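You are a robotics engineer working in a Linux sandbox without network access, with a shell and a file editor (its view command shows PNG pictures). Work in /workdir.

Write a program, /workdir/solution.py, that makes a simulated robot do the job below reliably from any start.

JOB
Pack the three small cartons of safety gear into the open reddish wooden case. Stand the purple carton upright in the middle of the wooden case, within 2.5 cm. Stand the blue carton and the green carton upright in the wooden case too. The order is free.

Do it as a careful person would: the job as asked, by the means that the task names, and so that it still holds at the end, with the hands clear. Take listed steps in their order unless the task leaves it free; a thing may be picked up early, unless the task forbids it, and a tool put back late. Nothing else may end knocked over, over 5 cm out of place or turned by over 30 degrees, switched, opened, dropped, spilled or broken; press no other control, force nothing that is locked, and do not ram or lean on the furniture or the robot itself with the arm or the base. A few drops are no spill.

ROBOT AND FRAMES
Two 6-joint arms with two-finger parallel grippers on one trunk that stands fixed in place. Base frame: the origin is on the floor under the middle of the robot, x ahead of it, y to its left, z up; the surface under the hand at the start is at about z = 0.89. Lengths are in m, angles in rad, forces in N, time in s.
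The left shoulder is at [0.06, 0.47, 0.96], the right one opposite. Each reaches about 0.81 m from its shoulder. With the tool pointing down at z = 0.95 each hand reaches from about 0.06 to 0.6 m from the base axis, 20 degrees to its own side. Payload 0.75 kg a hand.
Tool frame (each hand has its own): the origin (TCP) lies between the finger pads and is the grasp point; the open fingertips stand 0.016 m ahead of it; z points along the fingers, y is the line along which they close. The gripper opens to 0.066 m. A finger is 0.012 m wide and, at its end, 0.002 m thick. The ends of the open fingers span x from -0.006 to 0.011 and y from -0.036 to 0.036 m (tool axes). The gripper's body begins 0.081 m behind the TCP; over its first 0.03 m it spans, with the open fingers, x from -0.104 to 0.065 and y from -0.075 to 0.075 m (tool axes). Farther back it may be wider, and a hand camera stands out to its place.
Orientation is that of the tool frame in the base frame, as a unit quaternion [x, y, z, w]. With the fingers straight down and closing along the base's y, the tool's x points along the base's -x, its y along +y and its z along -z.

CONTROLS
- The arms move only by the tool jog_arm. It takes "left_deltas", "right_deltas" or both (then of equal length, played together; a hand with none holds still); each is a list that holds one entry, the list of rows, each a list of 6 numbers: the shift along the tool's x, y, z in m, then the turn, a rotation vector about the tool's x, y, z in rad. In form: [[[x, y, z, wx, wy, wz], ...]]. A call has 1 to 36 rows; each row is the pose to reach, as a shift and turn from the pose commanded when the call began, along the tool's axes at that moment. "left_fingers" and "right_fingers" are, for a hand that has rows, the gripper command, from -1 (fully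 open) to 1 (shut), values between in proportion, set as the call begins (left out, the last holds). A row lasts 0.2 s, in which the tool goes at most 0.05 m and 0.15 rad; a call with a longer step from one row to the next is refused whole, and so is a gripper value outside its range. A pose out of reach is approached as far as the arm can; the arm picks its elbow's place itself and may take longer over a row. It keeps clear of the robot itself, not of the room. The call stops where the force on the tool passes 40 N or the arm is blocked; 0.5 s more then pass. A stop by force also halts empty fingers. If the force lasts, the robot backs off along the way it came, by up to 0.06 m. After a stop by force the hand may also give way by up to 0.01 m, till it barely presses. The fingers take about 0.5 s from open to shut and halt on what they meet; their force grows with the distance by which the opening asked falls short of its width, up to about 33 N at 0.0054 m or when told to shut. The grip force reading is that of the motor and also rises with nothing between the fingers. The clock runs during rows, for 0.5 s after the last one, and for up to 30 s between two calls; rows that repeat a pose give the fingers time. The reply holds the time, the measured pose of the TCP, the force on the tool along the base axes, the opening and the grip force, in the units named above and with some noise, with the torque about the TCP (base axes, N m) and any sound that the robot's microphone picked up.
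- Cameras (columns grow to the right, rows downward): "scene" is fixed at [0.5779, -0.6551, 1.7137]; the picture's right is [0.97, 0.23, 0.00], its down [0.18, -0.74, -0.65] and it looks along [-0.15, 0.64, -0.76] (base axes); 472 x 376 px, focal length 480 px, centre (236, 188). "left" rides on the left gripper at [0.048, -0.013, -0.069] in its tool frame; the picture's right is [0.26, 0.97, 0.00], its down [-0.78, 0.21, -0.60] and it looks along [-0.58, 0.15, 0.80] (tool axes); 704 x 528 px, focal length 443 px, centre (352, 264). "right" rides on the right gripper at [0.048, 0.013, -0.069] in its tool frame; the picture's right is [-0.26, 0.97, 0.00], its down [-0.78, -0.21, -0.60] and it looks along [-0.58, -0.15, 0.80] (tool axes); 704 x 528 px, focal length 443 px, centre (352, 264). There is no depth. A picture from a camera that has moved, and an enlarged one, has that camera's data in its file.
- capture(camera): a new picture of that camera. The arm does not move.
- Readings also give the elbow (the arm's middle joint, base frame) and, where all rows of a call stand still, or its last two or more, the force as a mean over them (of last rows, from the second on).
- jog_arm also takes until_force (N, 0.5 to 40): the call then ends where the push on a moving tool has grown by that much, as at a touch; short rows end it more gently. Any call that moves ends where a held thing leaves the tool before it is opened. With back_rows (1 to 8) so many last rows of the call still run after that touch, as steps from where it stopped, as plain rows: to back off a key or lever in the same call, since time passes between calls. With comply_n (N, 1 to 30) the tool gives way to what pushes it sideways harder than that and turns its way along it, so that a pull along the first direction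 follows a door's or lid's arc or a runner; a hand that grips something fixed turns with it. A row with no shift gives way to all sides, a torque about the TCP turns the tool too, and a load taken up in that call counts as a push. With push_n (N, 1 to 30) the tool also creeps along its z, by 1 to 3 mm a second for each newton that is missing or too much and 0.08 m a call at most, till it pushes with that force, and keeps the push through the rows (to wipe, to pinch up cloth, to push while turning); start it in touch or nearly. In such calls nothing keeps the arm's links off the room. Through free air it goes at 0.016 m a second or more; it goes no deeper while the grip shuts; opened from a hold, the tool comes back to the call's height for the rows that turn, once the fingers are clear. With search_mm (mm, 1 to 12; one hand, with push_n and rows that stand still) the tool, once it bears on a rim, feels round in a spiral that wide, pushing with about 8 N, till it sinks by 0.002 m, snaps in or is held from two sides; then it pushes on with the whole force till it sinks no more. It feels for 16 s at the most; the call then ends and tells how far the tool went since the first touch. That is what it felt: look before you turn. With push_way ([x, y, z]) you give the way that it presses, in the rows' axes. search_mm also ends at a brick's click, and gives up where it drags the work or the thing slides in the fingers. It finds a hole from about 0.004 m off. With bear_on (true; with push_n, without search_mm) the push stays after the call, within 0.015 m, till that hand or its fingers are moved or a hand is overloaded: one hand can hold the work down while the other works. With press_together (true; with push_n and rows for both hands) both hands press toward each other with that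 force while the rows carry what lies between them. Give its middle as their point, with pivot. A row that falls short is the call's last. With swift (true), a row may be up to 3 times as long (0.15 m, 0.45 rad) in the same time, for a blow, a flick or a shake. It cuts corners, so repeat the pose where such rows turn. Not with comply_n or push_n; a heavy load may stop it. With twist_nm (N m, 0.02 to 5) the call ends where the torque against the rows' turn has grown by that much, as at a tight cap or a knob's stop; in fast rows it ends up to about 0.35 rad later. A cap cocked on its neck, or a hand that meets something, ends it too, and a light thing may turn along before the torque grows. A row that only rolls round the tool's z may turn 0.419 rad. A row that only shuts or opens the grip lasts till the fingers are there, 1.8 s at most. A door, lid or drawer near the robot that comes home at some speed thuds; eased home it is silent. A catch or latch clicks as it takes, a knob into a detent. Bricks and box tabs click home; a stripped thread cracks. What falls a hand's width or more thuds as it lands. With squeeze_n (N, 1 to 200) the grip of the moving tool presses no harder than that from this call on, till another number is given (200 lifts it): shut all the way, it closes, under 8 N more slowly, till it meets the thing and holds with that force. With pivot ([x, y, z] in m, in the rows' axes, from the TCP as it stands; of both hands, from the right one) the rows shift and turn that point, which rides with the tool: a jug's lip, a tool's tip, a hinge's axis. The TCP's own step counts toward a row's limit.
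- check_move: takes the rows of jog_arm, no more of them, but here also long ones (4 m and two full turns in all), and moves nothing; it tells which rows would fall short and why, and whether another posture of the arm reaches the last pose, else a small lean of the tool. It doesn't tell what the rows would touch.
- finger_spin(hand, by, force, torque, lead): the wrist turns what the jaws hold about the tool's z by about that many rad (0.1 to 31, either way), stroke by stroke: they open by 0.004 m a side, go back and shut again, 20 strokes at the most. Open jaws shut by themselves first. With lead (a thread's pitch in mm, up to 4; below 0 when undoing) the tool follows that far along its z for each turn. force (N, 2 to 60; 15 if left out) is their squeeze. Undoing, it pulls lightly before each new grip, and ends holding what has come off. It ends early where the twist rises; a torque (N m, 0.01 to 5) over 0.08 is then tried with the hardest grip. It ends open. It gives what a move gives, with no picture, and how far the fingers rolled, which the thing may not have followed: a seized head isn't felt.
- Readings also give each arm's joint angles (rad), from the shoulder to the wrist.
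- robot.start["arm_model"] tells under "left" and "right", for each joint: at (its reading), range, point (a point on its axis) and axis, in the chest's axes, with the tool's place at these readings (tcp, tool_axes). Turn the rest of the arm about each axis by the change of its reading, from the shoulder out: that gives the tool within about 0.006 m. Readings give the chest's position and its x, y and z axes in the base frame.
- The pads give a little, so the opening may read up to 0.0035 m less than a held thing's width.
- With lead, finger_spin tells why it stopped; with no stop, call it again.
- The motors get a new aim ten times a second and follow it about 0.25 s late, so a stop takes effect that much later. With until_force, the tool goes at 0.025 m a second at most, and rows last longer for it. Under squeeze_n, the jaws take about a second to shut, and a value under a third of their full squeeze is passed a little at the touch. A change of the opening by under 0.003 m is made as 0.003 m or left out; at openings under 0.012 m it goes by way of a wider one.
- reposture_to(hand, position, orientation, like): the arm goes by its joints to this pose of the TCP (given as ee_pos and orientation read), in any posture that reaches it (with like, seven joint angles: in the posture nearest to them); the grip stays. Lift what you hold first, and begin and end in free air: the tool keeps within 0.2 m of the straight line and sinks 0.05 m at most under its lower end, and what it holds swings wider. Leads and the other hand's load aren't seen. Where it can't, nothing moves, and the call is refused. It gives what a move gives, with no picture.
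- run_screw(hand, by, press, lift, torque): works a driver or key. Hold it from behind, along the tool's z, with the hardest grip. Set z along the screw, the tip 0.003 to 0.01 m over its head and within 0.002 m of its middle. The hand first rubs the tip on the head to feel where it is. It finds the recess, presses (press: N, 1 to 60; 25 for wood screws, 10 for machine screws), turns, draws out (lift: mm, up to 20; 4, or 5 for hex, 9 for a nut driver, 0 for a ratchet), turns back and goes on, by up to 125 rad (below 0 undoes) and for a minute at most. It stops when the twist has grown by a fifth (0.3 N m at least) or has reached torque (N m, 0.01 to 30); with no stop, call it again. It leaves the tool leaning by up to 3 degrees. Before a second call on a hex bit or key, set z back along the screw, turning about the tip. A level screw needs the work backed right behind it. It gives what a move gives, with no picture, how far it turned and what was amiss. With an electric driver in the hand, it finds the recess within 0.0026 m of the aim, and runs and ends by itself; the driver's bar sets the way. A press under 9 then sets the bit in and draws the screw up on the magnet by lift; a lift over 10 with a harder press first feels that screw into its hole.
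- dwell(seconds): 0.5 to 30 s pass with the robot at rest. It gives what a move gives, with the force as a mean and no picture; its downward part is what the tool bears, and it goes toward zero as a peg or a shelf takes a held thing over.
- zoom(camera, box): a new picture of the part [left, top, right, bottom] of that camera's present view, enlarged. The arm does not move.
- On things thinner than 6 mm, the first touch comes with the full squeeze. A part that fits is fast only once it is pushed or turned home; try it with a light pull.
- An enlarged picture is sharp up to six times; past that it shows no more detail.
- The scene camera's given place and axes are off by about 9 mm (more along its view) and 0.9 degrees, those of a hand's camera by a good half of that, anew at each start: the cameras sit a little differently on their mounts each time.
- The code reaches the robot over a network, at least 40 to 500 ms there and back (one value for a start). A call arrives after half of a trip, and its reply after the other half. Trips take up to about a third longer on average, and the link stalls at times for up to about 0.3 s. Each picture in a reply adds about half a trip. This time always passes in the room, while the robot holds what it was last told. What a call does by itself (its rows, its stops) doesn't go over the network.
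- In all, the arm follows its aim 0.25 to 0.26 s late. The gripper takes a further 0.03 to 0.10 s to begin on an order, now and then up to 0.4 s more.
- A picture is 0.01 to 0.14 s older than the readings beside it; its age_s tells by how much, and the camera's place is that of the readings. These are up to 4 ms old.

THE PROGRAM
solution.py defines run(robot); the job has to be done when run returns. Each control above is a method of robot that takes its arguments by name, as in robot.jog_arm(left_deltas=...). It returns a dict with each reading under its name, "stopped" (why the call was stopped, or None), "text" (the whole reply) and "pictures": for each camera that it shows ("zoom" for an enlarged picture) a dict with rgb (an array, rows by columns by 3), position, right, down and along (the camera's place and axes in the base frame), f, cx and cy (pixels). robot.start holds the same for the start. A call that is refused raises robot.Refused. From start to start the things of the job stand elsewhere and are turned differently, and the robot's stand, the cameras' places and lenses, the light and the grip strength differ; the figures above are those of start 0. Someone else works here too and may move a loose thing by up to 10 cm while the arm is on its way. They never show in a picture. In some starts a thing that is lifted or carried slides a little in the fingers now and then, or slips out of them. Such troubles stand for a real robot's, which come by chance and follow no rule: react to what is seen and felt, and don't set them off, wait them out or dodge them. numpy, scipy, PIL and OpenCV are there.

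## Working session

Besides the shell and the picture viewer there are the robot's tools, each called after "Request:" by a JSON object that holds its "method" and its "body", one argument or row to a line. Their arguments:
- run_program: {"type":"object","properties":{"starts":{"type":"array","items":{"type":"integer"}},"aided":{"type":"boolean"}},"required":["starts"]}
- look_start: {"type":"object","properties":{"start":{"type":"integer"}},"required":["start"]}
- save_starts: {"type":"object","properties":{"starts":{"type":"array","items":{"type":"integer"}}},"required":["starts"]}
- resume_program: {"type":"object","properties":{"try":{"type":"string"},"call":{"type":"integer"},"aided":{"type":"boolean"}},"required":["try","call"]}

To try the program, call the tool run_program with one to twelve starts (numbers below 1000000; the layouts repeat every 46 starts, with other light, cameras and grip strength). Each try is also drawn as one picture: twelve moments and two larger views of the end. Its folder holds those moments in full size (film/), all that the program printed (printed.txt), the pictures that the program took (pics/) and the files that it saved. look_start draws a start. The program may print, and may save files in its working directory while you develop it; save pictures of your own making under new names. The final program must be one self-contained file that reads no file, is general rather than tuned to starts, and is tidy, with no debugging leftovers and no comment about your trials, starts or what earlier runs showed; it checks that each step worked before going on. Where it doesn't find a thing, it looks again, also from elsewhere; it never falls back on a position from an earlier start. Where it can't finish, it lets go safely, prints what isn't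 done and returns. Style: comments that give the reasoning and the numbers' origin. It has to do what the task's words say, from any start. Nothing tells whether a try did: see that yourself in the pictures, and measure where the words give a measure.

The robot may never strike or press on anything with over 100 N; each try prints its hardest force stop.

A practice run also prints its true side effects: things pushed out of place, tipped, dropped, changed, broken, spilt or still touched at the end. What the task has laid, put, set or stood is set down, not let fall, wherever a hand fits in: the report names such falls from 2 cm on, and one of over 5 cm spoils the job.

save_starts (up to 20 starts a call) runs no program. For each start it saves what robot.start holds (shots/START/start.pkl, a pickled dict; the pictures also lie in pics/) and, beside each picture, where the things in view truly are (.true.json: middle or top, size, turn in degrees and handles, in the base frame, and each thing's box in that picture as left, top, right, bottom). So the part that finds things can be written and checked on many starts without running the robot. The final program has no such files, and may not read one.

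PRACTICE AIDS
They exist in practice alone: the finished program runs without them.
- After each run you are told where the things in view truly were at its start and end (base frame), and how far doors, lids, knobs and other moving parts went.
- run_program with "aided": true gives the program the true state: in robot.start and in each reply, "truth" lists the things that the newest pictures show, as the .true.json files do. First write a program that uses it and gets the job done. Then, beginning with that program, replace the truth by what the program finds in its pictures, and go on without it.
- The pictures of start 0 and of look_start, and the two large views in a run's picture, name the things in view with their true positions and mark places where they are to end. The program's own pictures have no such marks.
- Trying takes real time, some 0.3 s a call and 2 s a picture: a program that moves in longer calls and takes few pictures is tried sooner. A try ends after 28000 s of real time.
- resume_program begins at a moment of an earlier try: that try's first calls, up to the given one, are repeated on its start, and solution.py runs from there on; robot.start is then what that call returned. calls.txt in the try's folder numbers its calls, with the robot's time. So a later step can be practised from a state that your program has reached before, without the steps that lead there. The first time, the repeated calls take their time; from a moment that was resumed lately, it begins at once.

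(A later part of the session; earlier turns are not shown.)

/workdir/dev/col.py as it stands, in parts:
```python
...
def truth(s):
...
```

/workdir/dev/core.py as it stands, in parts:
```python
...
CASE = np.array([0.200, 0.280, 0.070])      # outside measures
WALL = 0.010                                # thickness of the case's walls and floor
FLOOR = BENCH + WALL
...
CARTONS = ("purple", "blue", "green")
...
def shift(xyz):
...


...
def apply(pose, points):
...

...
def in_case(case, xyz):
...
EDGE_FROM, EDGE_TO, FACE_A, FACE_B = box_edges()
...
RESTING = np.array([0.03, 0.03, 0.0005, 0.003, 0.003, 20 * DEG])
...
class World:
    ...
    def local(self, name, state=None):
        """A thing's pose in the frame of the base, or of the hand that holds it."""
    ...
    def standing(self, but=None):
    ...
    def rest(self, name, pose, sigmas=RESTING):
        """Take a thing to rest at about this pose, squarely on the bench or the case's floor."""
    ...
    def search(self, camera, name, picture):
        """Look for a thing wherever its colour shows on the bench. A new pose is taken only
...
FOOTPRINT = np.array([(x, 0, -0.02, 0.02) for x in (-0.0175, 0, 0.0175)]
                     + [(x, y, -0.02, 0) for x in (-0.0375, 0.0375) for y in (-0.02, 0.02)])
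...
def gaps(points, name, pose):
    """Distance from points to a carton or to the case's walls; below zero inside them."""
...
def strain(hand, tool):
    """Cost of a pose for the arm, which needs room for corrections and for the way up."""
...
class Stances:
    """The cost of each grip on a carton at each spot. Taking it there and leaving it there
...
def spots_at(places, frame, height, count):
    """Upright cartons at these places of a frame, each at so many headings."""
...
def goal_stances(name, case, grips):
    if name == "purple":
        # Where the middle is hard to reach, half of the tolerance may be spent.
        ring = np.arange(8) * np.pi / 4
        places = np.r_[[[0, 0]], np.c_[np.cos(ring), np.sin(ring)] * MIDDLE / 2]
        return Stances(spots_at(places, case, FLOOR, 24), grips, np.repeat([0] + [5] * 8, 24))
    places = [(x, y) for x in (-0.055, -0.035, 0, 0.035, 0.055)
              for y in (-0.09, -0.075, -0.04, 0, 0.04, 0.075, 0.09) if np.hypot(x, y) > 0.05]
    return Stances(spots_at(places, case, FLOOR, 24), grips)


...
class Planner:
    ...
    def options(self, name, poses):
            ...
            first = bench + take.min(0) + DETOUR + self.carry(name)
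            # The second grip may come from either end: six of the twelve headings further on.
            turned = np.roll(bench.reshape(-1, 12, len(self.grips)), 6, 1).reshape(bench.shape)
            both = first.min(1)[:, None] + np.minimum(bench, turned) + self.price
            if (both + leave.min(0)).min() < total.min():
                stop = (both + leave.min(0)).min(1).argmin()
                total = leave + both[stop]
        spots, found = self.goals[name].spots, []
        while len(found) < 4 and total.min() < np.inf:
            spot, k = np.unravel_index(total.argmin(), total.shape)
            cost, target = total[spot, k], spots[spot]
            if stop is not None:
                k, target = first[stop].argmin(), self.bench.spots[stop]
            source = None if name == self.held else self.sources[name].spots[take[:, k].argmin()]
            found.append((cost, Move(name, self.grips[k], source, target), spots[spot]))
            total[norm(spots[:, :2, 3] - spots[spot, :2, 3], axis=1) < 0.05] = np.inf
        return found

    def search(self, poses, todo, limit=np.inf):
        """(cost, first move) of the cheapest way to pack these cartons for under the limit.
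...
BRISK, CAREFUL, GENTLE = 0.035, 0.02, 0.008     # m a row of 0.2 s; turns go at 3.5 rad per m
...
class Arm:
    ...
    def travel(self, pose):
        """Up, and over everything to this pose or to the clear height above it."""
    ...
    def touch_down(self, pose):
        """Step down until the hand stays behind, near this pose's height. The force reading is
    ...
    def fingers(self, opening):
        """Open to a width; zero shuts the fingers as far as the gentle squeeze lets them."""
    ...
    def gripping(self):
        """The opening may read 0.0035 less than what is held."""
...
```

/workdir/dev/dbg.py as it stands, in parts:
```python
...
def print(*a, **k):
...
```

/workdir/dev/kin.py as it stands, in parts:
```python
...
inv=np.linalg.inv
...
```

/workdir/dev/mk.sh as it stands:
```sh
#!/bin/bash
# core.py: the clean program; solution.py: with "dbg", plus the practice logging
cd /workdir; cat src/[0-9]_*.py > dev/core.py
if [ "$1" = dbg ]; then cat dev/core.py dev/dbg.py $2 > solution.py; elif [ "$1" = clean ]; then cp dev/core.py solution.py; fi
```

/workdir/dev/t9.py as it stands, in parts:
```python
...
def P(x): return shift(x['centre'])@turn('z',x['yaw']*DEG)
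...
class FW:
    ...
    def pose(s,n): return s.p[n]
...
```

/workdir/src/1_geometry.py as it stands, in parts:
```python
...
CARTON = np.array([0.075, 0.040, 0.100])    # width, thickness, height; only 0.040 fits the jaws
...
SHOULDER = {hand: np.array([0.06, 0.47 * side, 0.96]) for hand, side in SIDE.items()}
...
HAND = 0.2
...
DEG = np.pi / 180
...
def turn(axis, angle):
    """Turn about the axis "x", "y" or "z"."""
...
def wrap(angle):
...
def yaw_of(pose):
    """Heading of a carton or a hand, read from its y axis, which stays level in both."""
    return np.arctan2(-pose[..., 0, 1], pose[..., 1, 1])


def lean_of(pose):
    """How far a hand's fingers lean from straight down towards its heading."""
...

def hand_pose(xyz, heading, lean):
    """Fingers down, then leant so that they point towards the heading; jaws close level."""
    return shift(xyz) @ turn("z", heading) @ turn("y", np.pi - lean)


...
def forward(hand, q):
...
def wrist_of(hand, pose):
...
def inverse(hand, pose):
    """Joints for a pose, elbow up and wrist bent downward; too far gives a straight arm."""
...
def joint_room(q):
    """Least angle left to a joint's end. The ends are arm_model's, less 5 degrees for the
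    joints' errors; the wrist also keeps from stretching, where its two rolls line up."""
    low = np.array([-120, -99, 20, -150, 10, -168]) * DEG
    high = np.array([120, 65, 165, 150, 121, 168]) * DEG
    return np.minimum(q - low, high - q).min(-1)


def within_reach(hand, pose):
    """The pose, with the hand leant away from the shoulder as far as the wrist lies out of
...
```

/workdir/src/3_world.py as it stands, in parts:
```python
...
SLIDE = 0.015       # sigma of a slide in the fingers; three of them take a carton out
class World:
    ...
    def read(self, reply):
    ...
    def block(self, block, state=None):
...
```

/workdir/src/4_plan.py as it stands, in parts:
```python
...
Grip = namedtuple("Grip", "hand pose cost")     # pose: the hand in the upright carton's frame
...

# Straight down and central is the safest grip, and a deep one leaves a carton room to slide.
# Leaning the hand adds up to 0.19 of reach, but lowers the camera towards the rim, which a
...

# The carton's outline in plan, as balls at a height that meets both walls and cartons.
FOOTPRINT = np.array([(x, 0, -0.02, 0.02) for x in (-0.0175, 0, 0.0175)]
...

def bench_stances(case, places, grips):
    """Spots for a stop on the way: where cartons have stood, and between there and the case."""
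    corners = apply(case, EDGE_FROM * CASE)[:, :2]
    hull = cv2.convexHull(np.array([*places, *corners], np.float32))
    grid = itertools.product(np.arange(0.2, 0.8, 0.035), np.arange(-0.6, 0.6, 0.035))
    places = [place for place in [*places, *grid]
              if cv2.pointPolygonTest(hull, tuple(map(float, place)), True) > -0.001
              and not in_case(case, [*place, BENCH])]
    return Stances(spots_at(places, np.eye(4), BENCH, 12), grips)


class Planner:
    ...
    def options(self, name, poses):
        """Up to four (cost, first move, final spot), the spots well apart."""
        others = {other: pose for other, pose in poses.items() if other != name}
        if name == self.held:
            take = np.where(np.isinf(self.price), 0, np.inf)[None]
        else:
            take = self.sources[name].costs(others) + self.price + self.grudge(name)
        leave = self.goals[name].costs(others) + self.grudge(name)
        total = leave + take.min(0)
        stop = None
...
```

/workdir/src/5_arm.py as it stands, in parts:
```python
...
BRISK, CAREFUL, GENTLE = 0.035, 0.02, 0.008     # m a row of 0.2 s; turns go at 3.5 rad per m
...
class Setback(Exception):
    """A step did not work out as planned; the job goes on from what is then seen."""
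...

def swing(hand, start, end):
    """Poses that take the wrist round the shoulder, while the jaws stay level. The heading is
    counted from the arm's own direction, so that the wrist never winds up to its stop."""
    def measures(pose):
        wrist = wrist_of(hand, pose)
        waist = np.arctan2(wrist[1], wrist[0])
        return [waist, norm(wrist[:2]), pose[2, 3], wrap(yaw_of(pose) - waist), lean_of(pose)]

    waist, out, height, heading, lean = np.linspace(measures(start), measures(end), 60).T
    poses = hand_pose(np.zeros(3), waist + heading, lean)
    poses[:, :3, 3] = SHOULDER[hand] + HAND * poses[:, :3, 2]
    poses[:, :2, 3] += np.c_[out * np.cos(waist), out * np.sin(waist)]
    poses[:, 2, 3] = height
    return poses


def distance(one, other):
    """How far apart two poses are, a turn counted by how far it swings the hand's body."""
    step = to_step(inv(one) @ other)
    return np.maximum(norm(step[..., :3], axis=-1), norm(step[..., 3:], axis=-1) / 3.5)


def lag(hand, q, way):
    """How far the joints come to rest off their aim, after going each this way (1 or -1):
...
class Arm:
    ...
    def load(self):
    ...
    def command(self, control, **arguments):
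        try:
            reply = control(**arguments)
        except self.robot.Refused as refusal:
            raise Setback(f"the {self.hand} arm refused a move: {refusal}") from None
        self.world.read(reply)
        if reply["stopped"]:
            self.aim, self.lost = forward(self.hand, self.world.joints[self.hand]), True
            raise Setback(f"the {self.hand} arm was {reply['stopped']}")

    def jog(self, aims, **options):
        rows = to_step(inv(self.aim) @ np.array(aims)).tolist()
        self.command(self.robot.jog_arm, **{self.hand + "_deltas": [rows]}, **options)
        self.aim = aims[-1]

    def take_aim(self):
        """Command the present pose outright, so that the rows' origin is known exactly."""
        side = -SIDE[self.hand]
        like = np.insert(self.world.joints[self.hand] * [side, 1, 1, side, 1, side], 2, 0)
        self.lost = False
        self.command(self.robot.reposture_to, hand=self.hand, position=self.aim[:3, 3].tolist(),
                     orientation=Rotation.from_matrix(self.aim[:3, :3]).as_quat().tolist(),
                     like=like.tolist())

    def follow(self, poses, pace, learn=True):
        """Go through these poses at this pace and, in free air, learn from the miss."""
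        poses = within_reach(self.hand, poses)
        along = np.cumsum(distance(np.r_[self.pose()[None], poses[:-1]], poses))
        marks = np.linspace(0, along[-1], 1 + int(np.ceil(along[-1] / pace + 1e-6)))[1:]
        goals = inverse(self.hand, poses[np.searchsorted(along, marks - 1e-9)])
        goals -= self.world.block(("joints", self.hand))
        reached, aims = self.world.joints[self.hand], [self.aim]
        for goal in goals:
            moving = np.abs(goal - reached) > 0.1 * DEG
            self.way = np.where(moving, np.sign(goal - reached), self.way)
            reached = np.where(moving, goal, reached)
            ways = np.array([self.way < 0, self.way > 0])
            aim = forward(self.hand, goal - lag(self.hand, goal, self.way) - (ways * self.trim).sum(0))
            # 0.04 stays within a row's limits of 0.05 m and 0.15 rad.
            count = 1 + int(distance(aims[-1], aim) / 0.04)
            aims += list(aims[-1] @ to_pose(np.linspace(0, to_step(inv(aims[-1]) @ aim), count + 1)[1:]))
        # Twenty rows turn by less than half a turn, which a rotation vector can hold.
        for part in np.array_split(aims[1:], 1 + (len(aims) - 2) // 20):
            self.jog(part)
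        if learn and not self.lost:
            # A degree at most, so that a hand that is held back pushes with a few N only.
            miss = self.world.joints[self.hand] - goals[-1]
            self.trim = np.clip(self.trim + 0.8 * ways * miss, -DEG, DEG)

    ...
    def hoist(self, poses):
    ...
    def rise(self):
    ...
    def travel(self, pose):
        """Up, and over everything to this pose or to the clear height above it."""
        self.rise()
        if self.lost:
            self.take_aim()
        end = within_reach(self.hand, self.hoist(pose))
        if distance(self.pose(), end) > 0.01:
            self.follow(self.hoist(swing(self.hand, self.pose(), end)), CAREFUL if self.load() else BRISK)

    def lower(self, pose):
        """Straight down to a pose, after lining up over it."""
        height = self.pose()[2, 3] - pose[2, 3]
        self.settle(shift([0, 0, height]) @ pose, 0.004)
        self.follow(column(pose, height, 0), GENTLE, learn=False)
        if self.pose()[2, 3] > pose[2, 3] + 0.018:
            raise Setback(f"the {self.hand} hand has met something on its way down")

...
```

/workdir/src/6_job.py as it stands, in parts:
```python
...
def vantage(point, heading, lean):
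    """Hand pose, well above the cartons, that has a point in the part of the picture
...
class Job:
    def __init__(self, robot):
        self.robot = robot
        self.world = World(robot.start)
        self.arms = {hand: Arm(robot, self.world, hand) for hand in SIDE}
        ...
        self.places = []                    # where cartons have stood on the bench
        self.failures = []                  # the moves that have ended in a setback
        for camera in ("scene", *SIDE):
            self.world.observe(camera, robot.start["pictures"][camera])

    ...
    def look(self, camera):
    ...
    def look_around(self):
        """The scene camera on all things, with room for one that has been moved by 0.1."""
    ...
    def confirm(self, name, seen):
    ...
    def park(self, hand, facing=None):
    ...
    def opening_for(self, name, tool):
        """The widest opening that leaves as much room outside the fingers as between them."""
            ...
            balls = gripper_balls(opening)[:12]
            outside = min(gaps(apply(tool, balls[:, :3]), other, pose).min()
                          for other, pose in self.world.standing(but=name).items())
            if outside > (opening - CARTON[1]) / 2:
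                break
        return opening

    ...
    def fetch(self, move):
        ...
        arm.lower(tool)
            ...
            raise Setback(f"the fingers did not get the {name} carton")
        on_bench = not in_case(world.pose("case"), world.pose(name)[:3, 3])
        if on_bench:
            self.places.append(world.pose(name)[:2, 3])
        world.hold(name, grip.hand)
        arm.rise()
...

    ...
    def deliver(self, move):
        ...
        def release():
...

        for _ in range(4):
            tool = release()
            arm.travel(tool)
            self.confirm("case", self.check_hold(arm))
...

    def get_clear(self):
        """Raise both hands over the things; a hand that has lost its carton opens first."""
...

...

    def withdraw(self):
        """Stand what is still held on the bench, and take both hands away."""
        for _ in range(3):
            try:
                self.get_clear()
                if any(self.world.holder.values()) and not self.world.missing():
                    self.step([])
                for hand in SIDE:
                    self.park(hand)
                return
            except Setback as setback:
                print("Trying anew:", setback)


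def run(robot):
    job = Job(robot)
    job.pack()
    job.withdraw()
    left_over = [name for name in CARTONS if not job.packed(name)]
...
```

```bash
cd /workdir && cp -r src dev/src_v3 && python - <<'EOF'
p='src/5_arm.py';s=open(p).read()
old=s[s.index("def swing("):s.index("def distance(")]
new='''def swing(hand, start, end):
    """Poses that take the wrist round the shoulder, while the jaws stay level. The heading is
    counted from the arm's own direction, so that the wrist never winds up to its stop."""
    def measures(pose):
        wrist = wrist_of(hand, pose)
        waist = np.arctan2(wrist[1], wrist[0])
        return [waist, norm(wrist[:2]), pose[2, 3], wrap(yaw_of(pose) - waist), lean_of(pose)]

    def poses_with(lean):
        poses = hand_pose(np.zeros(3), waist + heading, lean)
        poses[:, :3, 3] = SHOULDER[hand] + HAND * poses[:, :3, 2]
        poses[:, :2, 3] += np.c_[out * np.cos(waist), out * np.sin(waist)]
        poses[:, 2, 3] = height
        return poses

    waist, out, height, heading, lean = np.linspace(measures(start), measures(end), 60).T
    # The rolls cannot follow through a stretched wrist, so the fingers dip under the forearm's
    # line, on a parabola that nowhere comes nearer to it than 20 degrees.
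    forearm = np.pi - inverse(hand, poses_with(lean))[:, 1:3].sum(1)
    return poses_with(np.minimum(lean, forearm - 20 * DEG + heading ** 2 / (40 * DEG)))


'''
s=s.replace(old,new)
old=s[s.index("        if reply[\"stopped\"]:"):s.index("    def jog(")]
new='''        if reply["stopped"] or "out of reach" in reply["text"]:
            self.aim, self.lost = forward(self.hand, self.world.joints[self.hand]), True
            raise Setback(f"the {self.hand} arm was {reply['stopped'] or 'unable to reach a pose'}")

'''
s=s.replace(old,new)
old=s[s.index("    def take_aim("):s.index("    def follow(")]
new='''    def joints_for(self, poses):
        """The readings at which the hand truly is at these poses."""
        return inverse(self.hand, poses) - self.world.block(("joints", self.hand))

    def take_aim(self, pose):
        """Command a pose close by outright, so that the rows' origin is known exactly."""
        goal, side = self.joints_for(within_reach(self.hand, pose)), -SIDE[self.hand]
        aim = forward(self.hand, goal - lag(self.hand, goal, 0))
        self.command(self.robot.reposture_to, hand=self.hand, position=aim[:3, 3].tolist(),
                     orientation=Rotation.from_matrix(aim[:3, :3]).as_quat().tolist(),
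                     like=np.insert(goal * [side, 1, 1, side, 1, side], 2, 0).tolist())
        self.aim, self.lost = aim, False

'''
s=s.replace(old,new)
s=s.replace('''        goals = inverse(self.hand, poses[np.searchsorted(along, marks - 1e-9)])
        goals -= self.world.block(("joints", self.hand))
''','''        goals = self.joints_for(poses[np.searchsorted(along, marks - 1e-9)])
''')
old=s[s.index("        self.rise()\n        if self.lost:"):s.index("    def lower(")]
new='''        self.rise()
        end = within_reach(self.hand, self.hoist(pose))
        way = self.hoist(swing(self.hand, self.pose(), end))
        if self.lost:
            self.take_aim(way[0])
        if distance(self.pose(), end) > 0.01:
            self.follow(way, CAREFUL if self.load() else BRISK)

'''
s=s.replace(old,new)
open(p,'w').write(s)

p='src/1_geometry.py';s=open(p).read()
s=s.replace('''    joints' errors; the wrist also keeps from stretching, where its two rolls line up."""
    low = np.array([-120, -99, 20, -150, 10, -168]) * DEG
    high = np.array([120, 65, 165, 150, 121, 168]) * DEG''','''    joints' errors; the wrist also keeps from stretching, where its two rolls line up, and
    from turning over."""
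    low = np.array([-120, -99, 20, -120, 15, -168]) * DEG
    high = np.array([120, 65, 165, 120, 121, 168]) * DEG''')
open(p,'w').write(s)

p='src/4_plan.py';s=open(p).read()
old=s[s.index("# Straight down and central"):s.index("# The carton's outline in plan")]
new='''# Straight down and central is the safest grip. What counts most is the room for a slide: how
# far the fingertips reach down from the carton's top. Leaning the hand adds up to 0.19 of
# reach, but lowers the camera towards the rim, which only a shallower grip makes up for.
GRIPS = [Grip(hand, hand_pose([-back, 0, CARTON[2] / 2 - depth], 0, lean * DEG),
              (lean / 50) ** 2 + back / 0.02 + np.exp((3 * SLIDE - depth - 0.016 * np.cos(lean * DEG)) / 0.008))
         for hand in SIDE for lean in (0, 15, 30, 40, 50, 60, 75)
         for depth in (0.04, 0.033, 0.026, 0.018) for back in (0, 0.015)]

'''
s=s.replace(old,new)
open(p,'w').write(s)
EOF
bash dev/mk.sh; (python dev/t9.py $(seq 0 22) > /tmp/a.txt & python dev/t9.py $(seq 23 45) > /tmp/b.txt; wait); cat /tmp/a.txt /tmp/b.txt
```

```text
0 23.8 pR l60 d40 b-0 (0,0) 0.0/1.2 | bR l40 d40 b-0 (-35,75) 0.0/3.9 | gR l30 d26 b15 (55,75) 0.0/12.5 2.6s
1 13.8 pL l40 d33 b15 (0,0) 0.6/0.4 | bL l60 d33 b-0 (35,75) 0.2/3.9 | gL l30 d33 b15 (35,-75) 0.0/1.3 2.5s
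2 46.0 pR l75 d40 b15 (193,-14) 15.8/1.2 STAGE | pL l50 d40 b-0 (0,0) 2.3/0.7 | gL l40 d26 b-0 (-35,-75) 2.1/2.2 | bR l40 d33 b-0 (35,75) 0.6/3.4 3.9s
3 7.9 pL l30 d40 b-0 (-0,0) 1.2/0.0 | bL l40 d40 b-0 (35,-75) 0.1/2.1 | gL l30 d40 b-0 (-35,75) 0.0/2.1 3.7s
4 34.7 bR l30 d33 b15 (55,-75) 0.0/6.3 | pR l60 d33 b15 (0,0) 0.0/5.1 | gL l0 d40 b-0 (-413,-181) 0.0/0.0 STAGE | gR l50 d26 b-0 (-35,-75) 0.1/6.3 6.5s
5 10.0 pR l30 d40 b-0 (0,0) 0.0/0.0 | bR l40 d40 b-0 (-35,75) 0.0/1.6 | gR l60 d33 b-0 (35,-75) 0.2/3.4 3.3s
6 33.4 pR l60 d33 b15 (0,-0) 0.0/4.1 | gR l60 d26 b15 (35,-75) 0.0/3.0 | bR l50 d26 b15 (-35,-75) 0.0/11.5 3.3s
7 21.3 pR l50 d40 b15 (0,0) 0.1/1.6 | bR l40 d33 b-0 (-35,75) 1.0/6.2 | gL l50 d33 b15 (35,75) 0.0/5.5 4.0s
8 no case
9 no case
10 17.6 pL l50 d26 b15 (0,0) 0.1/1.9 | gL l40 d33 b15 (-35,75) 1.9/1.6 | bL l50 d33 b15 (-35,-75) 0.0/2.1 2.0s
11 16.6 gL l30 d40 b-0 (0,-75) 0.0/0.5 | pL l40 d33 b15 (0,0) 5.4/3.7 | bL l30 d33 b15 (35,75) 0.7/1.4 3.2s
12 7.6 pR l15 d40 b-0 (0,0) 0.0/0.0 | bR l30 d33 b-0 (-35,75) 0.0/1.8 | gR l50 d33 b-0 (35,-75) 0.2/1.8 5.1s
13 8.1 pL l40 d40 b-0 (0,0) 0.2/0.0 | gL l30 d33 b15 (-35,-75) 0.0/1.3 | bR l30 d40 b15 (35,75) 0.0/2.1 5.1s
14 20.0 pL l40 d40 b-0 (0,0) 0.0/0.7 | bR l30 d40 b-0 (-274,-195) 0.0/0.1 STAGE | bL l60 d33 b-0 (-35,-75) 0.0/3.5 | gL l30 d33 b15 (-35,75) 0.0/1.8 3.7s
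15 15.7 pL l15 d40 b-0 (0,-0) 0.1/0.0 | gL l30 d40 b-0 (-35,75) 0.1/2.1 | bR l40 d40 b-0 (-234,100) 0.0/0.0 STAGE | bL l50 d33 b-0 (35,-75) 0.1/2.1 6.1s
16 27.3 pR l50 d40 b-0 (0,0) 0.0/0.2 | bR l30 d40 b-0 (-35,75) 0.0/2.8 | gL l30 d40 b-0 (271,150) 0.0/0.0 STAGE | gR l40 d26 b-0 (55,75) 0.1/11.0 5.4s
17 6.7 pR l30 d40 b-0 (0,0) 0.0/0.1 | gR l40 d33 b-0 (-35,-75) 0.0/1.1 | bR l30 d33 b15 (-35,75) 0.0/1.3 3.2s
18 34.6 pL l40 d40 b-0 (-0,0) 0.0/0.0 | gL l30 d40 b-0 (35,-75) 0.0/3.5 | bR l75 d40 b15 (127,-206) 3.0/0.9 STAGE | bL l15 d18 b-0 (-55,-75) 0.0/8.8 4.2s
19 no case
20 24.3 pL l60 d40 b-0 (0,0) 0.2/2.0 | bL l40 d40 b-0 (-35,75) 0.0/2.8 | gL l50 d26 b-0 (55,75) 0.1/12.1 3.3s
21 no case
22 15.8 pL l60 d33 b-0 (0,0) 0.3/1.8 | bR l30 d33 b-0 (-35,-75) 0.0/2.8 | gL l50 d26 b15 (35,75) 0.0/2.0 3.0s
23 20.1 pL l40 d40 b-0 (-0,-0) 0.1/0.0 | gL l30 d40 b-0 (35,75) 0.0/2.8 | bR l15 d40 b-0 (-271,-129) 0.0/0.0 STAGE | bL l50 d26 b15 (-35,-75) 0.0/3.4 5.5s
24 35.6 pL l0 d40 b-0 (232,-168) 0.1/0.3 STAGE | pL l40 d40 b-0 (0,0) 0.0/0.0 | gL l30 d40 b-0 (-35,-75) 0.1/3.5 | bR l15 d40 b-0 (251,-113) 0.0/0.0 STAGE | bL l30 d26 b-0 (55,-75) 0.0/12.0 6.7s
25 27.6 pR l30 d40 b-0 (0,0) 0.1/0.1 | gL l40 d40 b15 (181,216) 0.1/1.8 STAGE | gR l15 d40 b-0 (35,75) 0.0/2.8 | bR l30 d26 b-0 (-55,75) 0.0/9.5 5.6s
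26 14.1 bR l50 d26 b-0 (-35,-75) 0.0/1.7 | pL l40 d33 b15 (0,0) 0.0/1.7 | gL l40 d33 b15 (-35,75) 0.0/2.0 4.0s
27 31.1 pL l50 d26 b15 (-0,0) 3.1/2.5 | gL l30 d33 b15 (35,75) 0.0/3.4 | bR l30 d40 b-0 (5,309) 0.0/0.0 STAGE | bL l50 d26 b15 (35,-75) 0.0/2.4 3.5s
28 24.9 pR l50 d40 b-0 (0,0) 0.4/0.8 | gL l30 d40 b-0 (-234,119) 0.0/0.0 STAGE | gR l60 d26 b15 (-35,75) 0.0/3.1 | bR l40 d33 b15 (-35,-75) 0.0/2.4 3.2s
29 15.0 pR l60 d40 b-0 (0,0) 0.0/1.6 | bR l50 d33 b-0 (35,-75) 0.0/3.4 | gL l50 d33 b-0 (-35,75) 0.0/3.4 3.4s
30 37.2 gL l50 d18 b15 (35,-75) 10.5/0.8 | pL l0 d40 b-0 (239,137) 0.1/0.1 STAGE | pR l50 d40 b-0 (-0,0) 0.0/2.3 | bR l40 d40 b-0 (35,75) 0.3/3.6 3.8s
31 15.5 pL l50 d40 b-0 (0,-0) 0.3/0.4 | bL l50 d33 b15 (35,75) 0.8/5.0 | gL l30 d40 b15 (35,-75) 0.0/3.0 2.5s
32 16.9 bR l50 d26 b15 (0,-90) 0.2/2.6 | pL l50 d33 b15 (0,0) 0.2/1.2 | gL l50 d33 b-0 (35,75) 0.0/2.8 2.9s
33 19.3 pL l50 d40 b-0 (0,0) 0.0/1.4 | bL l50 d33 b-0 (-35,75) 0.0/2.3 | gL l40 d26 b15 (35,75) 0.0/8.1 4.0s
34 8.8 pL l15 d40 b-0 (-0,0) 0.0/0.0 | bR l30 d40 b15 (35,75) 0.1/3.7 | gL l15 d40 b15 (35,-75) 0.5/1.5 5.2s
35 38.1 pR l60 d40 b15 (-13,0) 0.0/11.8 | bR l40 d26 b15 (-35,-75) 0.7/2.4 | gL l60 d26 b15 (-35,75) 0.1/5.5 3.4s
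36 34.4 pL l60 d33 b15 (0,0) 0.0/5.4 | bL l60 d26 b15 (-35,-75) 0.0/2.9 | gL l50 d26 b15 (35,-75) 0.0/11.4 3.0s
37 no case
38 9.5 pL l30 d40 b-0 (0,-0) 0.0/0.0 | gL l30 d40 b-0 (-35,-75) 0.6/2.1 | bR l40 d33 b15 (35,75) 0.1/3.0 4.0s
39 14.3 gL l40 d33 b-0 (35,-75) 0.1/2.4 | pR l40 d33 b15 (0,0) 1.5/1.9 | bR l40 d33 b15 (35,75) 0.0/2.0 2.7s
40 31.1 pR l60 d33 b-0 (-0,0) 0.3/1.0 | gL l0 d40 b-0 (257,346) 0.0/0.0 STAGE | gR l50 d33 b-0 (35,75) 0.2/3.1 | bR l40 d26 b-0 (-55,75) 0.0/11.0 4.8s
41 37.2 bR l40 d33 b15 (-55,75) 0.3/6.1 | pL l60 d40 b15 (13,0) 10.0/3.4 | gL l50 d33 b15 (35,75) 0.2/3.9 2.5s
42 24.5 pR l40 d40 b15 (0,0) 0.7/0.2 | bR l30 d40 b-0 (-35,-75) 0.0/2.2 | gL l30 d40 b-0 (-151,-246) 0.0/0.1 STAGE | gR l30 d26 b-0 (55,-75) 0.0/8.9 4.7s
43 no case
44 15.7 pR l30 d40 b-0 (0,0) 0.0/0.1 | bR l15 d40 b-0 (-35,-75) 0.0/2.8 | gR l30 d26 b-0 (55,-75) 0.0/9.5 4.4s
45 19.6 pL l30 d26 b15 (0,0) 5.6/0.2 | gL l50 d26 b15 (35,-75) 0.6/2.3 | bR l40 d33 b-0 (-35,75) 0.1/1.7 4.4s
```

```bash
cd /workdir && cat > dev/t10.py <<'EOF'
import sys,time;sys.path.insert(0,'dev')
import core
from core import *
import t9
from col import truth
src=open('dev/core.py').read()
def variant(v):
    s=src
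    if 'g' in v:
        s=s.replace('''    places = [(x, y) for x in (-0.055, -0.035, 0, 0.035, 0.055)
              for y in (-0.09, -0.075, -0.04, 0, 0.04, 0.075, 0.09) if np.hypot(x, y) > 0.05]
    return Stances(spots_at(places, case, FLOOR, 24), grips)''','''    places = [(x, y) for x in np.arange(-6, 7) * 0.01 for y in np.arange(-10, 11) * 0.01
              if np.hypot(x, y) > 0.058 and round((x + y) * 100) % 2 == 0]
    spots = spots_at(places, case, FLOOR, 24)
    g = gaps(apply(spots, FOOTPRINT[3:, :3]), "case", case).min(1)
    loc = np.abs(apply(inv(case) @ spots, FOOTPRINT[3:, :3]))[..., :2]
    g = (CASE[:2] / 2 - WALL - loc).min((1, 2))
    return Stances(spots[(g > 0.007) & (g < 0.03)], grips)''')
    if 'o' in v: s=s.replace('len(found) < 4','len(found) < 8').replace('axis=1) < 0.05] = np.inf','axis=1) < 0.025] = np.inf')
    d={};exec(s,d);return d
v=sys.argv[1];d=variant(v);tot=[]
for s in (0,4,6,7,16,18,20,24,25,33,35,36,40,41,42,44):
    tr=truth(s);poses={n:t9.P(x) for n,x in tr.items()};places=[poses[n][:2,3] for n in CARTONS];t0=time.time()
    pl=d['Planner'](t9.FW(poses),places,[]);c,m=pl.search(poses,list(CARTONS));tot.append((c,time.time()-t0))
print(v,len(pl.goals['blue'].spots),np.round([t[0] for t in tot]).astype(int),np.mean(tot,0).round(1))
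EOF
(python dev/t10.py - ; python dev/t10.py go) & (python dev/t10.py g; python dev/t10.py o); wait
```

```text
- 720 [24 35 33 21 27 35 24 36 28 19 38 34 31 37 24 16] [28.9  1.8]
g 846 [18 30 35 18 22 27 18 30 22 16 38 39 27 39 21 11] [25.7  1.8]
o 720 [24 36 33 17 27 35 24 25 21 19 38 34 31 34 24 16] [27.5  2.4]
go 846 [18 30 34 18 22 27 18 30 21 16 38 39 27 33 21 11] [25.1  2.6]
```

```bash
cd /workdir && python - <<'EOF'
p='src/4_plan.py';s=open(p).read()
old=s[s.index("    places = [(x, y) for x in (-0.055"):s.index("def bench_stances")]
new='''    # The others go along the walls, 6 to 30 mm from them, and leave the middle free.
    grid = itertools.product(np.arange(-6, 7) * 0.01, np.arange(-10, 11) * 0.01)
    spots = spots_at([place for place in grid if norm(place) > 0.058], case, FLOOR, 24)
    corners = apply(inv(case) @ spots, EDGE_FROM * CARTON)[..., :2]
    room = (CASE[:2] / 2 - WALL - np.abs(corners)).min((1, 2))
    return Stances(spots[(room > 0.006) & (room < 0.03)], grips)


'''
s=s.replace(old,new)
s=s.replace('len(found) < 4','len(found) < 8').replace('axis=1) < 0.05] = np.inf','axis=1) < 0.025] = np.inf').replace("Up to four (cost, first move, final spot), the spots well apart.","Up to eight (cost, first move, final spot), the spots some way apart.")
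open(p,'w').write(s)
EOF
bash dev/mk.sh; (python dev/t9.py $(seq 0 22) > /tmp/a.txt & python dev/t9.py $(seq 23 45) > /tmp/b.txt; wait); cat /tmp/a.txt /tmp/b.txt | grep -v "no case"
```

```text
0 17.5 pR l60 d40 b-0 (0,0) 0.0/1.2 | bR l40 d33 b15 (50,70) 0.0/3.2 | gR l40 d33 b15 (-50,80) 0.0/6.2 4.2s
1 12.6 pL l40 d33 b15 (0,0) 0.6/0.4 | bL l60 d33 b-0 (40,70) 0.2/2.1 | gL l30 d33 b15 (40,-80) 0.0/1.9 6.2s
2 46.7 pR l75 d40 b15 (193,-14) 15.8/1.2 STAGE | pL l50 d40 b-0 (0,0) 2.3/0.7 | gL l40 d26 b15 (-40,-70) 3.4/1.0 | bR l40 d33 b-0 (40,80) 0.6/3.2 10.7s
3 7.7 bL l40 d40 b15 (20,-80) 0.0/0.8 | pL l30 d40 b-0 (-0,0) 1.2/0.3 | gL l30 d40 b15 (-40,70) 0.0/1.3 9.6s
4 29.3 pR l50 d26 b-0 (0,0) 4.7/0.3 | bR l30 d33 b15 (-50,-70) 0.0/3.3 | gL l0 d40 b-0 (-348,-193) 0.0/0.0 STAGE | gR l30 d33 b15 (50,-80) 0.0/5.6 9.2s
5 8.6 pR l30 d40 b-0 (0,0) 0.0/0.0 | bR l30 d40 b-0 (-30,70) 0.0/1.8 | gR l50 d33 b15 (20,-80) 1.1/1.2 8.9s
6 33.6 pR l60 d33 b15 (0,-0) 0.0/4.1 | bR l75 d26 b15 (50,-70) 0.1/8.0 | gR l50 d33 b-0 (-40,-80) 0.0/5.9 4.2s
7 18.4 pR l50 d40 b15 (0,0) 0.1/1.6 | bR l40 d33 b-0 (-40,80) 1.0/5.6 | gL l40 d33 b15 (40,80) 0.0/3.7 9.3s
10 17.5 pL l50 d26 b15 (0,0) 0.1/1.9 | bL l40 d40 b15 (-40,-70) 0.0/3.0 | gL l40 d33 b15 (-30,70) 1.9/1.8 3.4s
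11 14.2 bL l30 d40 b15 (20,80) 0.9/0.7 | gL l40 d33 b15 (-40,-80) 0.3/2.3 | pL l30 d26 b15 (0,0) 0.0/3.2 6.4s
12 7.3 pR l15 d40 b-0 (0,0) 0.0/0.0 | gR l50 d40 b-0 (10,-80) 0.2/2.3 | bR l30 d33 b-0 (-30,70) 0.0/1.7 15.8s
13 7.2 gL l15 d40 b-0 (-40,-70) 0.1/1.2 | bR l50 d40 b-0 (-30,80) 0.0/1.7 | pR l30 d40 b15 (0,0) 0.0/0.8 15.3s
14 19.4 pL l40 d40 b-0 (0,0) 0.0/0.7 | gL l30 d33 b15 (-40,80) 0.0/2.0 | bR l30 d40 b-0 (-274,-195) 0.0/0.1 STAGE | bL l50 d33 b15 (-30,-70) 0.1/2.7 8.4s
15 15.3 pL l15 d40 b-0 (0,-0) 0.1/0.0 | gL l15 d40 b15 (-40,70) 0.1/1.1 | bR l40 d40 b-0 (-234,100) 0.0/0.0 STAGE | bL l40 d33 b15 (30,-70) 0.3/1.9 15.5s
16 22.1 pR l50 d40 b-0 (0,0) 0.0/0.2 | bR l30 d33 b15 (-40,70) 0.0/1.2 | gL l15 d40 b-0 (304,139) 0.0/0.0 STAGE | gR l50 d33 b-0 (40,80) 0.1/7.3 7.2s
17 6.6 pR l30 d40 b-0 (0,0) 0.0/0.1 | gR l30 d40 b15 (-30,-70) 0.0/1.2 | bR l15 d33 b-0 (-30,80) 0.0/2.4 6.3s
18 28.8 gL l30 d33 b-0 (40,-80) 0.0/1.7 | pL l40 d33 b15 (-0,0) 0.0/3.0 | bR l75 d40 b15 (193,-164) 3.0/0.8 STAGE | bL l30 d33 b15 (-40,-80) 0.1/2.6 7.2s
20 18.6 pL l60 d40 b-0 (0,0) 0.2/2.0 | bL l40 d33 b15 (-40,70) 0.0/1.5 | gL l50 d33 b-0 (40,80) 0.1/8.1 4.6s
22 15.0 pL l60 d33 b-0 (0,0) 0.3/1.8 | bR l30 d40 b15 (-30,-80) 0.0/1.4 | gL l50 d26 b15 (30,70) 0.0/2.2 6.1s
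23 17.0 pL l40 d40 b-0 (-0,-0) 0.1/0.0 | gL l30 d33 b15 (40,70) 0.0/1.2 | bR l15 d40 b-0 (-272,-124) 0.0/0.0 STAGE | bL l30 d33 b15 (-40,80) 0.1/3.4 11.4s
24 28.4 gL l60 d40 b15 (30,60) 1.0/0.5 | pL l40 d40 b15 (-9,-9) 0.0/4.0 | bR l15 d40 b-0 (285,-43) 0.0/0.0 STAGE | bL l30 d33 b15 (-50,-70) 0.1/3.2 9.6s
25 20.5 gL l40 d40 b15 (320,143) 0.1/0.2 STAGE | gR l60 d40 b15 (-40,-80) 0.2/3.6 | pR l30 d40 b-0 (0,0) 0.1/1.4 | bR l15 d40 b15 (40,70) 0.0/1.1 15.3s
26 14.3 pL l50 d40 b-0 (0,0) 0.1/0.4 | gL l30 d33 b15 (-40,80) 0.0/2.7 | bR l50 d33 b-0 (-40,-80) 0.0/5.4 7.1s
27 29.1 pL l50 d26 b15 (-0,0) 3.1/2.5 | gL l30 d33 b15 (40,80) 0.0/2.7 | bR l30 d40 b-0 (5,309) 0.0/0.0 STAGE | bL l60 d33 b-0 (40,-70) 0.0/2.6 5.2s
28 25.2 pR l50 d40 b-0 (0,0) 0.4/0.8 | bR l30 d33 b15 (-40,-80) 0.0/2.8 | gL l15 d40 b-0 (-240,153) 0.0/0.0 STAGE | gR l60 d33 b15 (-30,70) 0.0/6.1 6.9s
29 14.7 pR l60 d40 b-0 (0,0) 0.0/1.6 | gL l40 d33 b15 (-40,80) 0.0/3.1 | bR l50 d33 b15 (40,-70) 0.0/2.5 6.4s
30 33.5 gL l50 d18 b15 (10,-90) 10.5/2.5 | pL l50 d26 b15 (-0,0) 0.0/3.1 | bR l30 d40 b-0 (30,80) 0.0/2.0 6.4s
31 16.0 pL l50 d40 b-0 (0,-0) 0.3/0.4 | bL l50 d26 b15 (30,70) 1.1/3.4 | gL l30 d33 b15 (40,-80) 0.0/2.6 4.9s
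32 14.8 bR l40 d33 b15 (-30,-90) 0.2/3.0 | pL l50 d33 b15 (0,0) 0.2/1.0 | gL l40 d33 b15 (30,70) 0.0/2.7 5.9s
33 15.7 pL l50 d40 b-0 (0,0) 0.0/1.4 | bL l50 d33 b15 (-40,60) 0.0/1.9 | gL l30 d33 b15 (40,80) 0.0/6.0 5.9s
34 8.7 bR l30 d40 b15 (40,70) 0.1/2.2 | pL l15 d40 b15 (-0,0) 0.4/0.9 | gL l0 d40 b-0 (-30,-70) 0.5/1.9 13.8s
35 37.9 pR l60 d40 b15 (-13,0) 0.0/11.8 | bR l40 d26 b15 (-30,-80) 0.7/2.9 | gL l50 d26 b15 (-40,80) 0.1/6.1 4.5s
36 39.2 pL l60 d33 b15 (0,0) 0.0/5.4 | bL l75 d26 b15 (40,60) 0.1/13.0 | gL l50 d33 b15 (40,-80) 0.0/4.6 3.7s
38 9.0 pL l30 d40 b-0 (0,-0) 0.0/0.0 | gL l15 d40 b15 (-40,-70) 0.5/1.3 | bR l40 d33 b-0 (40,80) 0.1/3.6 9.8s
39 14.5 pR l40 d33 b15 (0,0) 1.5/0.9 | bR l30 d33 b15 (40,80) 0.0/2.3 | gL l40 d33 b-0 (40,-80) 0.1/3.8 5.7s
40 26.7 pR l60 d33 b-0 (-0,0) 0.3/1.0 | bR l50 d33 b15 (40,70) 0.0/2.4 | gL l0 d40 b-0 (257,346) 0.0/0.0 STAGE | gR l50 d33 b-0 (-40,80) 0.2/7.2 5.6s
41 33.5 pL l60 d40 b15 (13,0) 10.0/3.2 | bR l40 d40 b-0 (-30,80) 0.3/2.5 | gL l50 d33 b15 (40,80) 0.2/5.3 3.9s
42 20.1 pR l40 d40 b15 (0,0) 0.7/0.2 | gL l30 d40 b-0 (-151,-246) 0.0/0.1 STAGE | gR l30 d40 b15 (-40,-70) 0.0/1.4 | bR l30 d40 b-0 (40,-80) 0.0/6.1 6.4s
44 10.7 pR l30 d40 b-0 (0,0) 0.0/0.1 | bR l15 d40 b15 (-40,-70) 0.0/1.4 | gR l40 d33 b-0 (40,-80) 0.0/5.8 7.4s
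45 20.5 pL l30 d26 b15 (0,0) 5.6/0.2 | gL l60 d33 b-0 (40,-70) 0.6/4.3 | bR l40 d33 b-0 (-30,70) 0.1/2.2 11.6s
```

```bash
cd /workdir && python - <<'EOF'
p='src/6_job.py';s=open(p).read()
s=s.replace('''        self.failures = []                  # the moves that have ended in a setback
''','''        self.origin = None                  # the pose from which the last one was taken
        self.failures = []                  # the moves that have ended in a setback
''')
s=s.replace('''            outside = min(gaps(apply(tool, balls[:, :3]), other, pose).min()
                          for other, pose in self.world.standing(but=name).items())
            if outside > (opening - CARTON[1]) / 2:
                break
''','''            if all(gaps(apply(tool, balls[:, :3]), other, pose).min() > (opening - CARTON[1]) / 2
                   for other, pose in self.world.standing(but=name).items()):
                break
''')
s=s.replace('''        on_bench = not in_case(world.pose("case"), world.pose(name)[:3, 3])
        if on_bench:
            self.places.append(world.pose(name)[:2, 3])
''','''        self.origin = world.pose(name)
        on_bench = not in_case(world.pose("case"), self.origin[:3, 3])
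        if on_bench:
            self.places.append(self.origin[:2, 3])
''')
old=s[s.index('''        tool = release()
        arm.lower(shift([0, 0, 0.012]) @ tool)'''):s.index("    def get_clear(")]
new='''        self.set_down(arm, release())
        arm.travel(vantage(world.pose(name)[:3, 3], yaw_of(arm.pose()), lean_of(arm.pose()) / 2))
        self.confirm(name, self.look_around() + self.look(arm.hand))

    def set_down(self, arm, tool):
        """Lower the hand to about this pose, and let go only once the carton is felt to stand."""
        name = arm.load()
        arm.lower(shift([0, 0, 0.012]) @ tool)
        height = arm.touch_down(tool)
        if abs(height) > 0.02 or not arm.gripping():
            raise Setback(f"the {name} carton does not meet the ground where it should")
        pose = self.world.pose(name)
        arm.follow(shift([[0, 0, height - 0.002]]) @ tool, GENTLE, learn=False)     # press no more
        arm.fingers(self.opening_for(name, arm.pose()))
        self.world.rest(name, pose, RESTING * [0.15, 0.15, 1, 1, 1, 0.15])

'''
s=s.replace(old,new)
old=s[s.index("    def withdraw("):s.index("def run(")]
new='''    def withdraw(self):
        """Put what is still held back where it came from, and take both hands away."""
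        for _ in range(3):
            try:
                self.get_clear()
                for arm in self.arms.values():
                    if arm.load():
                        tool = self.origin @ inv(self.world.local(arm.load()))
                        arm.travel(tool)
                        self.set_down(arm, tool)
                for hand in SIDE:
                    self.park(hand)
                return
            except Setback as setback:
                print("Trying anew:", setback)


'''
s=s.replace(old,new)
open(p,'w').write(s)
EOF
bash dev/mk.sh dbg; python -c "
import pickle
L=pickle.load(open('runs/011_start23/log.pkl','rb'));print(L[27][2]['text'][:700]); print([k for k,e in enumerate(L) if 'out of reach' in e[2]['text']])"
cat > dev/t11.py <<'EOF'
import sys;sys.path.insert(0,'dev')
from core import *
rng=np.random.default_rng(0);n=0;mn=[];jump=[];dip=[]
while n<3000:
    P=[hand_pose([rng.uniform(.2,.7),rng.uniform(-.4,.2),.965],rng.uniform(-np.pi,np.pi),rng.choice([0,15,30,40,50,60,75])*DEG) for _ in range(200)]
    P=np.array(P);P=P[strain('right',P)<15]
    for a,b in zip(P[::2],P[1::2]):
        a,b=(within_reach('right',shift([0,0,.14])@x) for x in (a,b));w=swing('right',a,b);q=inverse('right',within_reach('right',w));n+=1
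        mn.append(q[:,4].min()/DEG);jump.append(np.abs(np.diff(q,axis=0)).max()/DEG);dip.append(max(distance(w[0],a),distance(w[-1],b)))
print(np.percentile(mn,[0,1,5]),np.percentile(jump,[95,99,100]),np.percentile(dip,[95,99,100]))
EOF
python dev/t11.py
```

```text
t: 43.5
left_ee_pos: [0.2794, 0.3742, 1.1521]
left_orientation: [0.442, 0.841, -0.145, 0.276]
left_ft_force: [3.7, -0.6, 1.1]
left_wrist_torque: [0.04, 0.0, 0.05]
left_opening: 0.0659
left_grip_force: 0.0
left_joint angles: [-0.012, -0.66, 0.0, 1.963, 0.518, 1.464, -0.939]
left_elbow: [-0.0771, 0.4681, 1.2329]
right_ee_pos: [0.4334, -0.0046, 1.1046]
right_orientation: [-0.339, 0.723, 0.265, 0.541]
right_ft_force: [-10.6, -8.1, 4.1]
right_wrist_torque: [0.1, -0.06, -0.29]
right_opening: 0.0385
right_grip_force: 13.5
right_joint angles: [0.895, 0.195, 0.0, 1.656, -1.888, 0.002, 1.904]
right_elbow: [0.133, -0.379, 1.243]
right hand out of reach, approached as far as the arm can: row 8 (row 8: t
[27, 38, 49, 60, 68, 165, 167, 168, 169, 171, 173, 175]
[12.38736789 20.0076735  22.90293297] [ 7.5085733  14.02797041 22.21266567] [0.06772912 0.08864534 0.12093719]
```

```bash
cd /workdir && python - <<'EOF'
p='src/1_geometry.py';s=open(p).read()
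s=s.replace('''def hand_pose(xyz, heading, lean):
    """Fingers down, then leant so that they point towards the heading; jaws close level."""
    return shift(xyz) @ turn("z", heading) @ turn("y", np.pi - lean)''','''def hand_pose(xyz, heading, lean, bank=0):
    """Fingers down, then leant so that they point towards the heading. The line along which
    the jaws close is level, or rises by the bank."""
    return shift(xyz) @ turn("z", heading) @ turn("x", bank) @ turn("y", np.pi - lean)''')
s=s.replace('''"""Heading of a carton or a hand, read from its y axis, which stays level in both."""''','''"""Heading of a carton or a hand, read from its y axis, which stays about level in both."""''')
open(p,'w').write(s)
p='src/5_arm.py';s=open(p).read()
s=s.replace('''    """Poses that take the wrist round the shoulder, while the jaws stay level. The heading is
    counted from the arm's own direction, so that the wrist never winds up to its stop."""''','''    """Poses that take the wrist round the shoulder. The heading is counted from the arm's own
    direction, so that the wrist never winds up to its stop."""''')
s=s.replace('''wrap(yaw_of(pose) - waist), lean_of(pose)]''','''wrap(yaw_of(pose) - waist), lean_of(pose),
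                np.arcsin(pose[2, 1])]''')
s=s.replace("poses = hand_pose(np.zeros(3), waist + heading, lean)","poses = hand_pose(np.zeros(3), waist + heading, lean, bank)")
s=s.replace("waist, out, height, heading, lean = np.linspace","waist, out, height, heading, lean, bank = np.linspace")
open(p,'w').write(s)
EOF
bash dev/mk.sh dbg; python dev/t11.py
```

```text
[12.28188839 20.00436278 22.90293297] [ 7.50658672 14.02797041 22.21266567] [3.00222453e-16 4.43178939e-16 1.20865029e-01]
```

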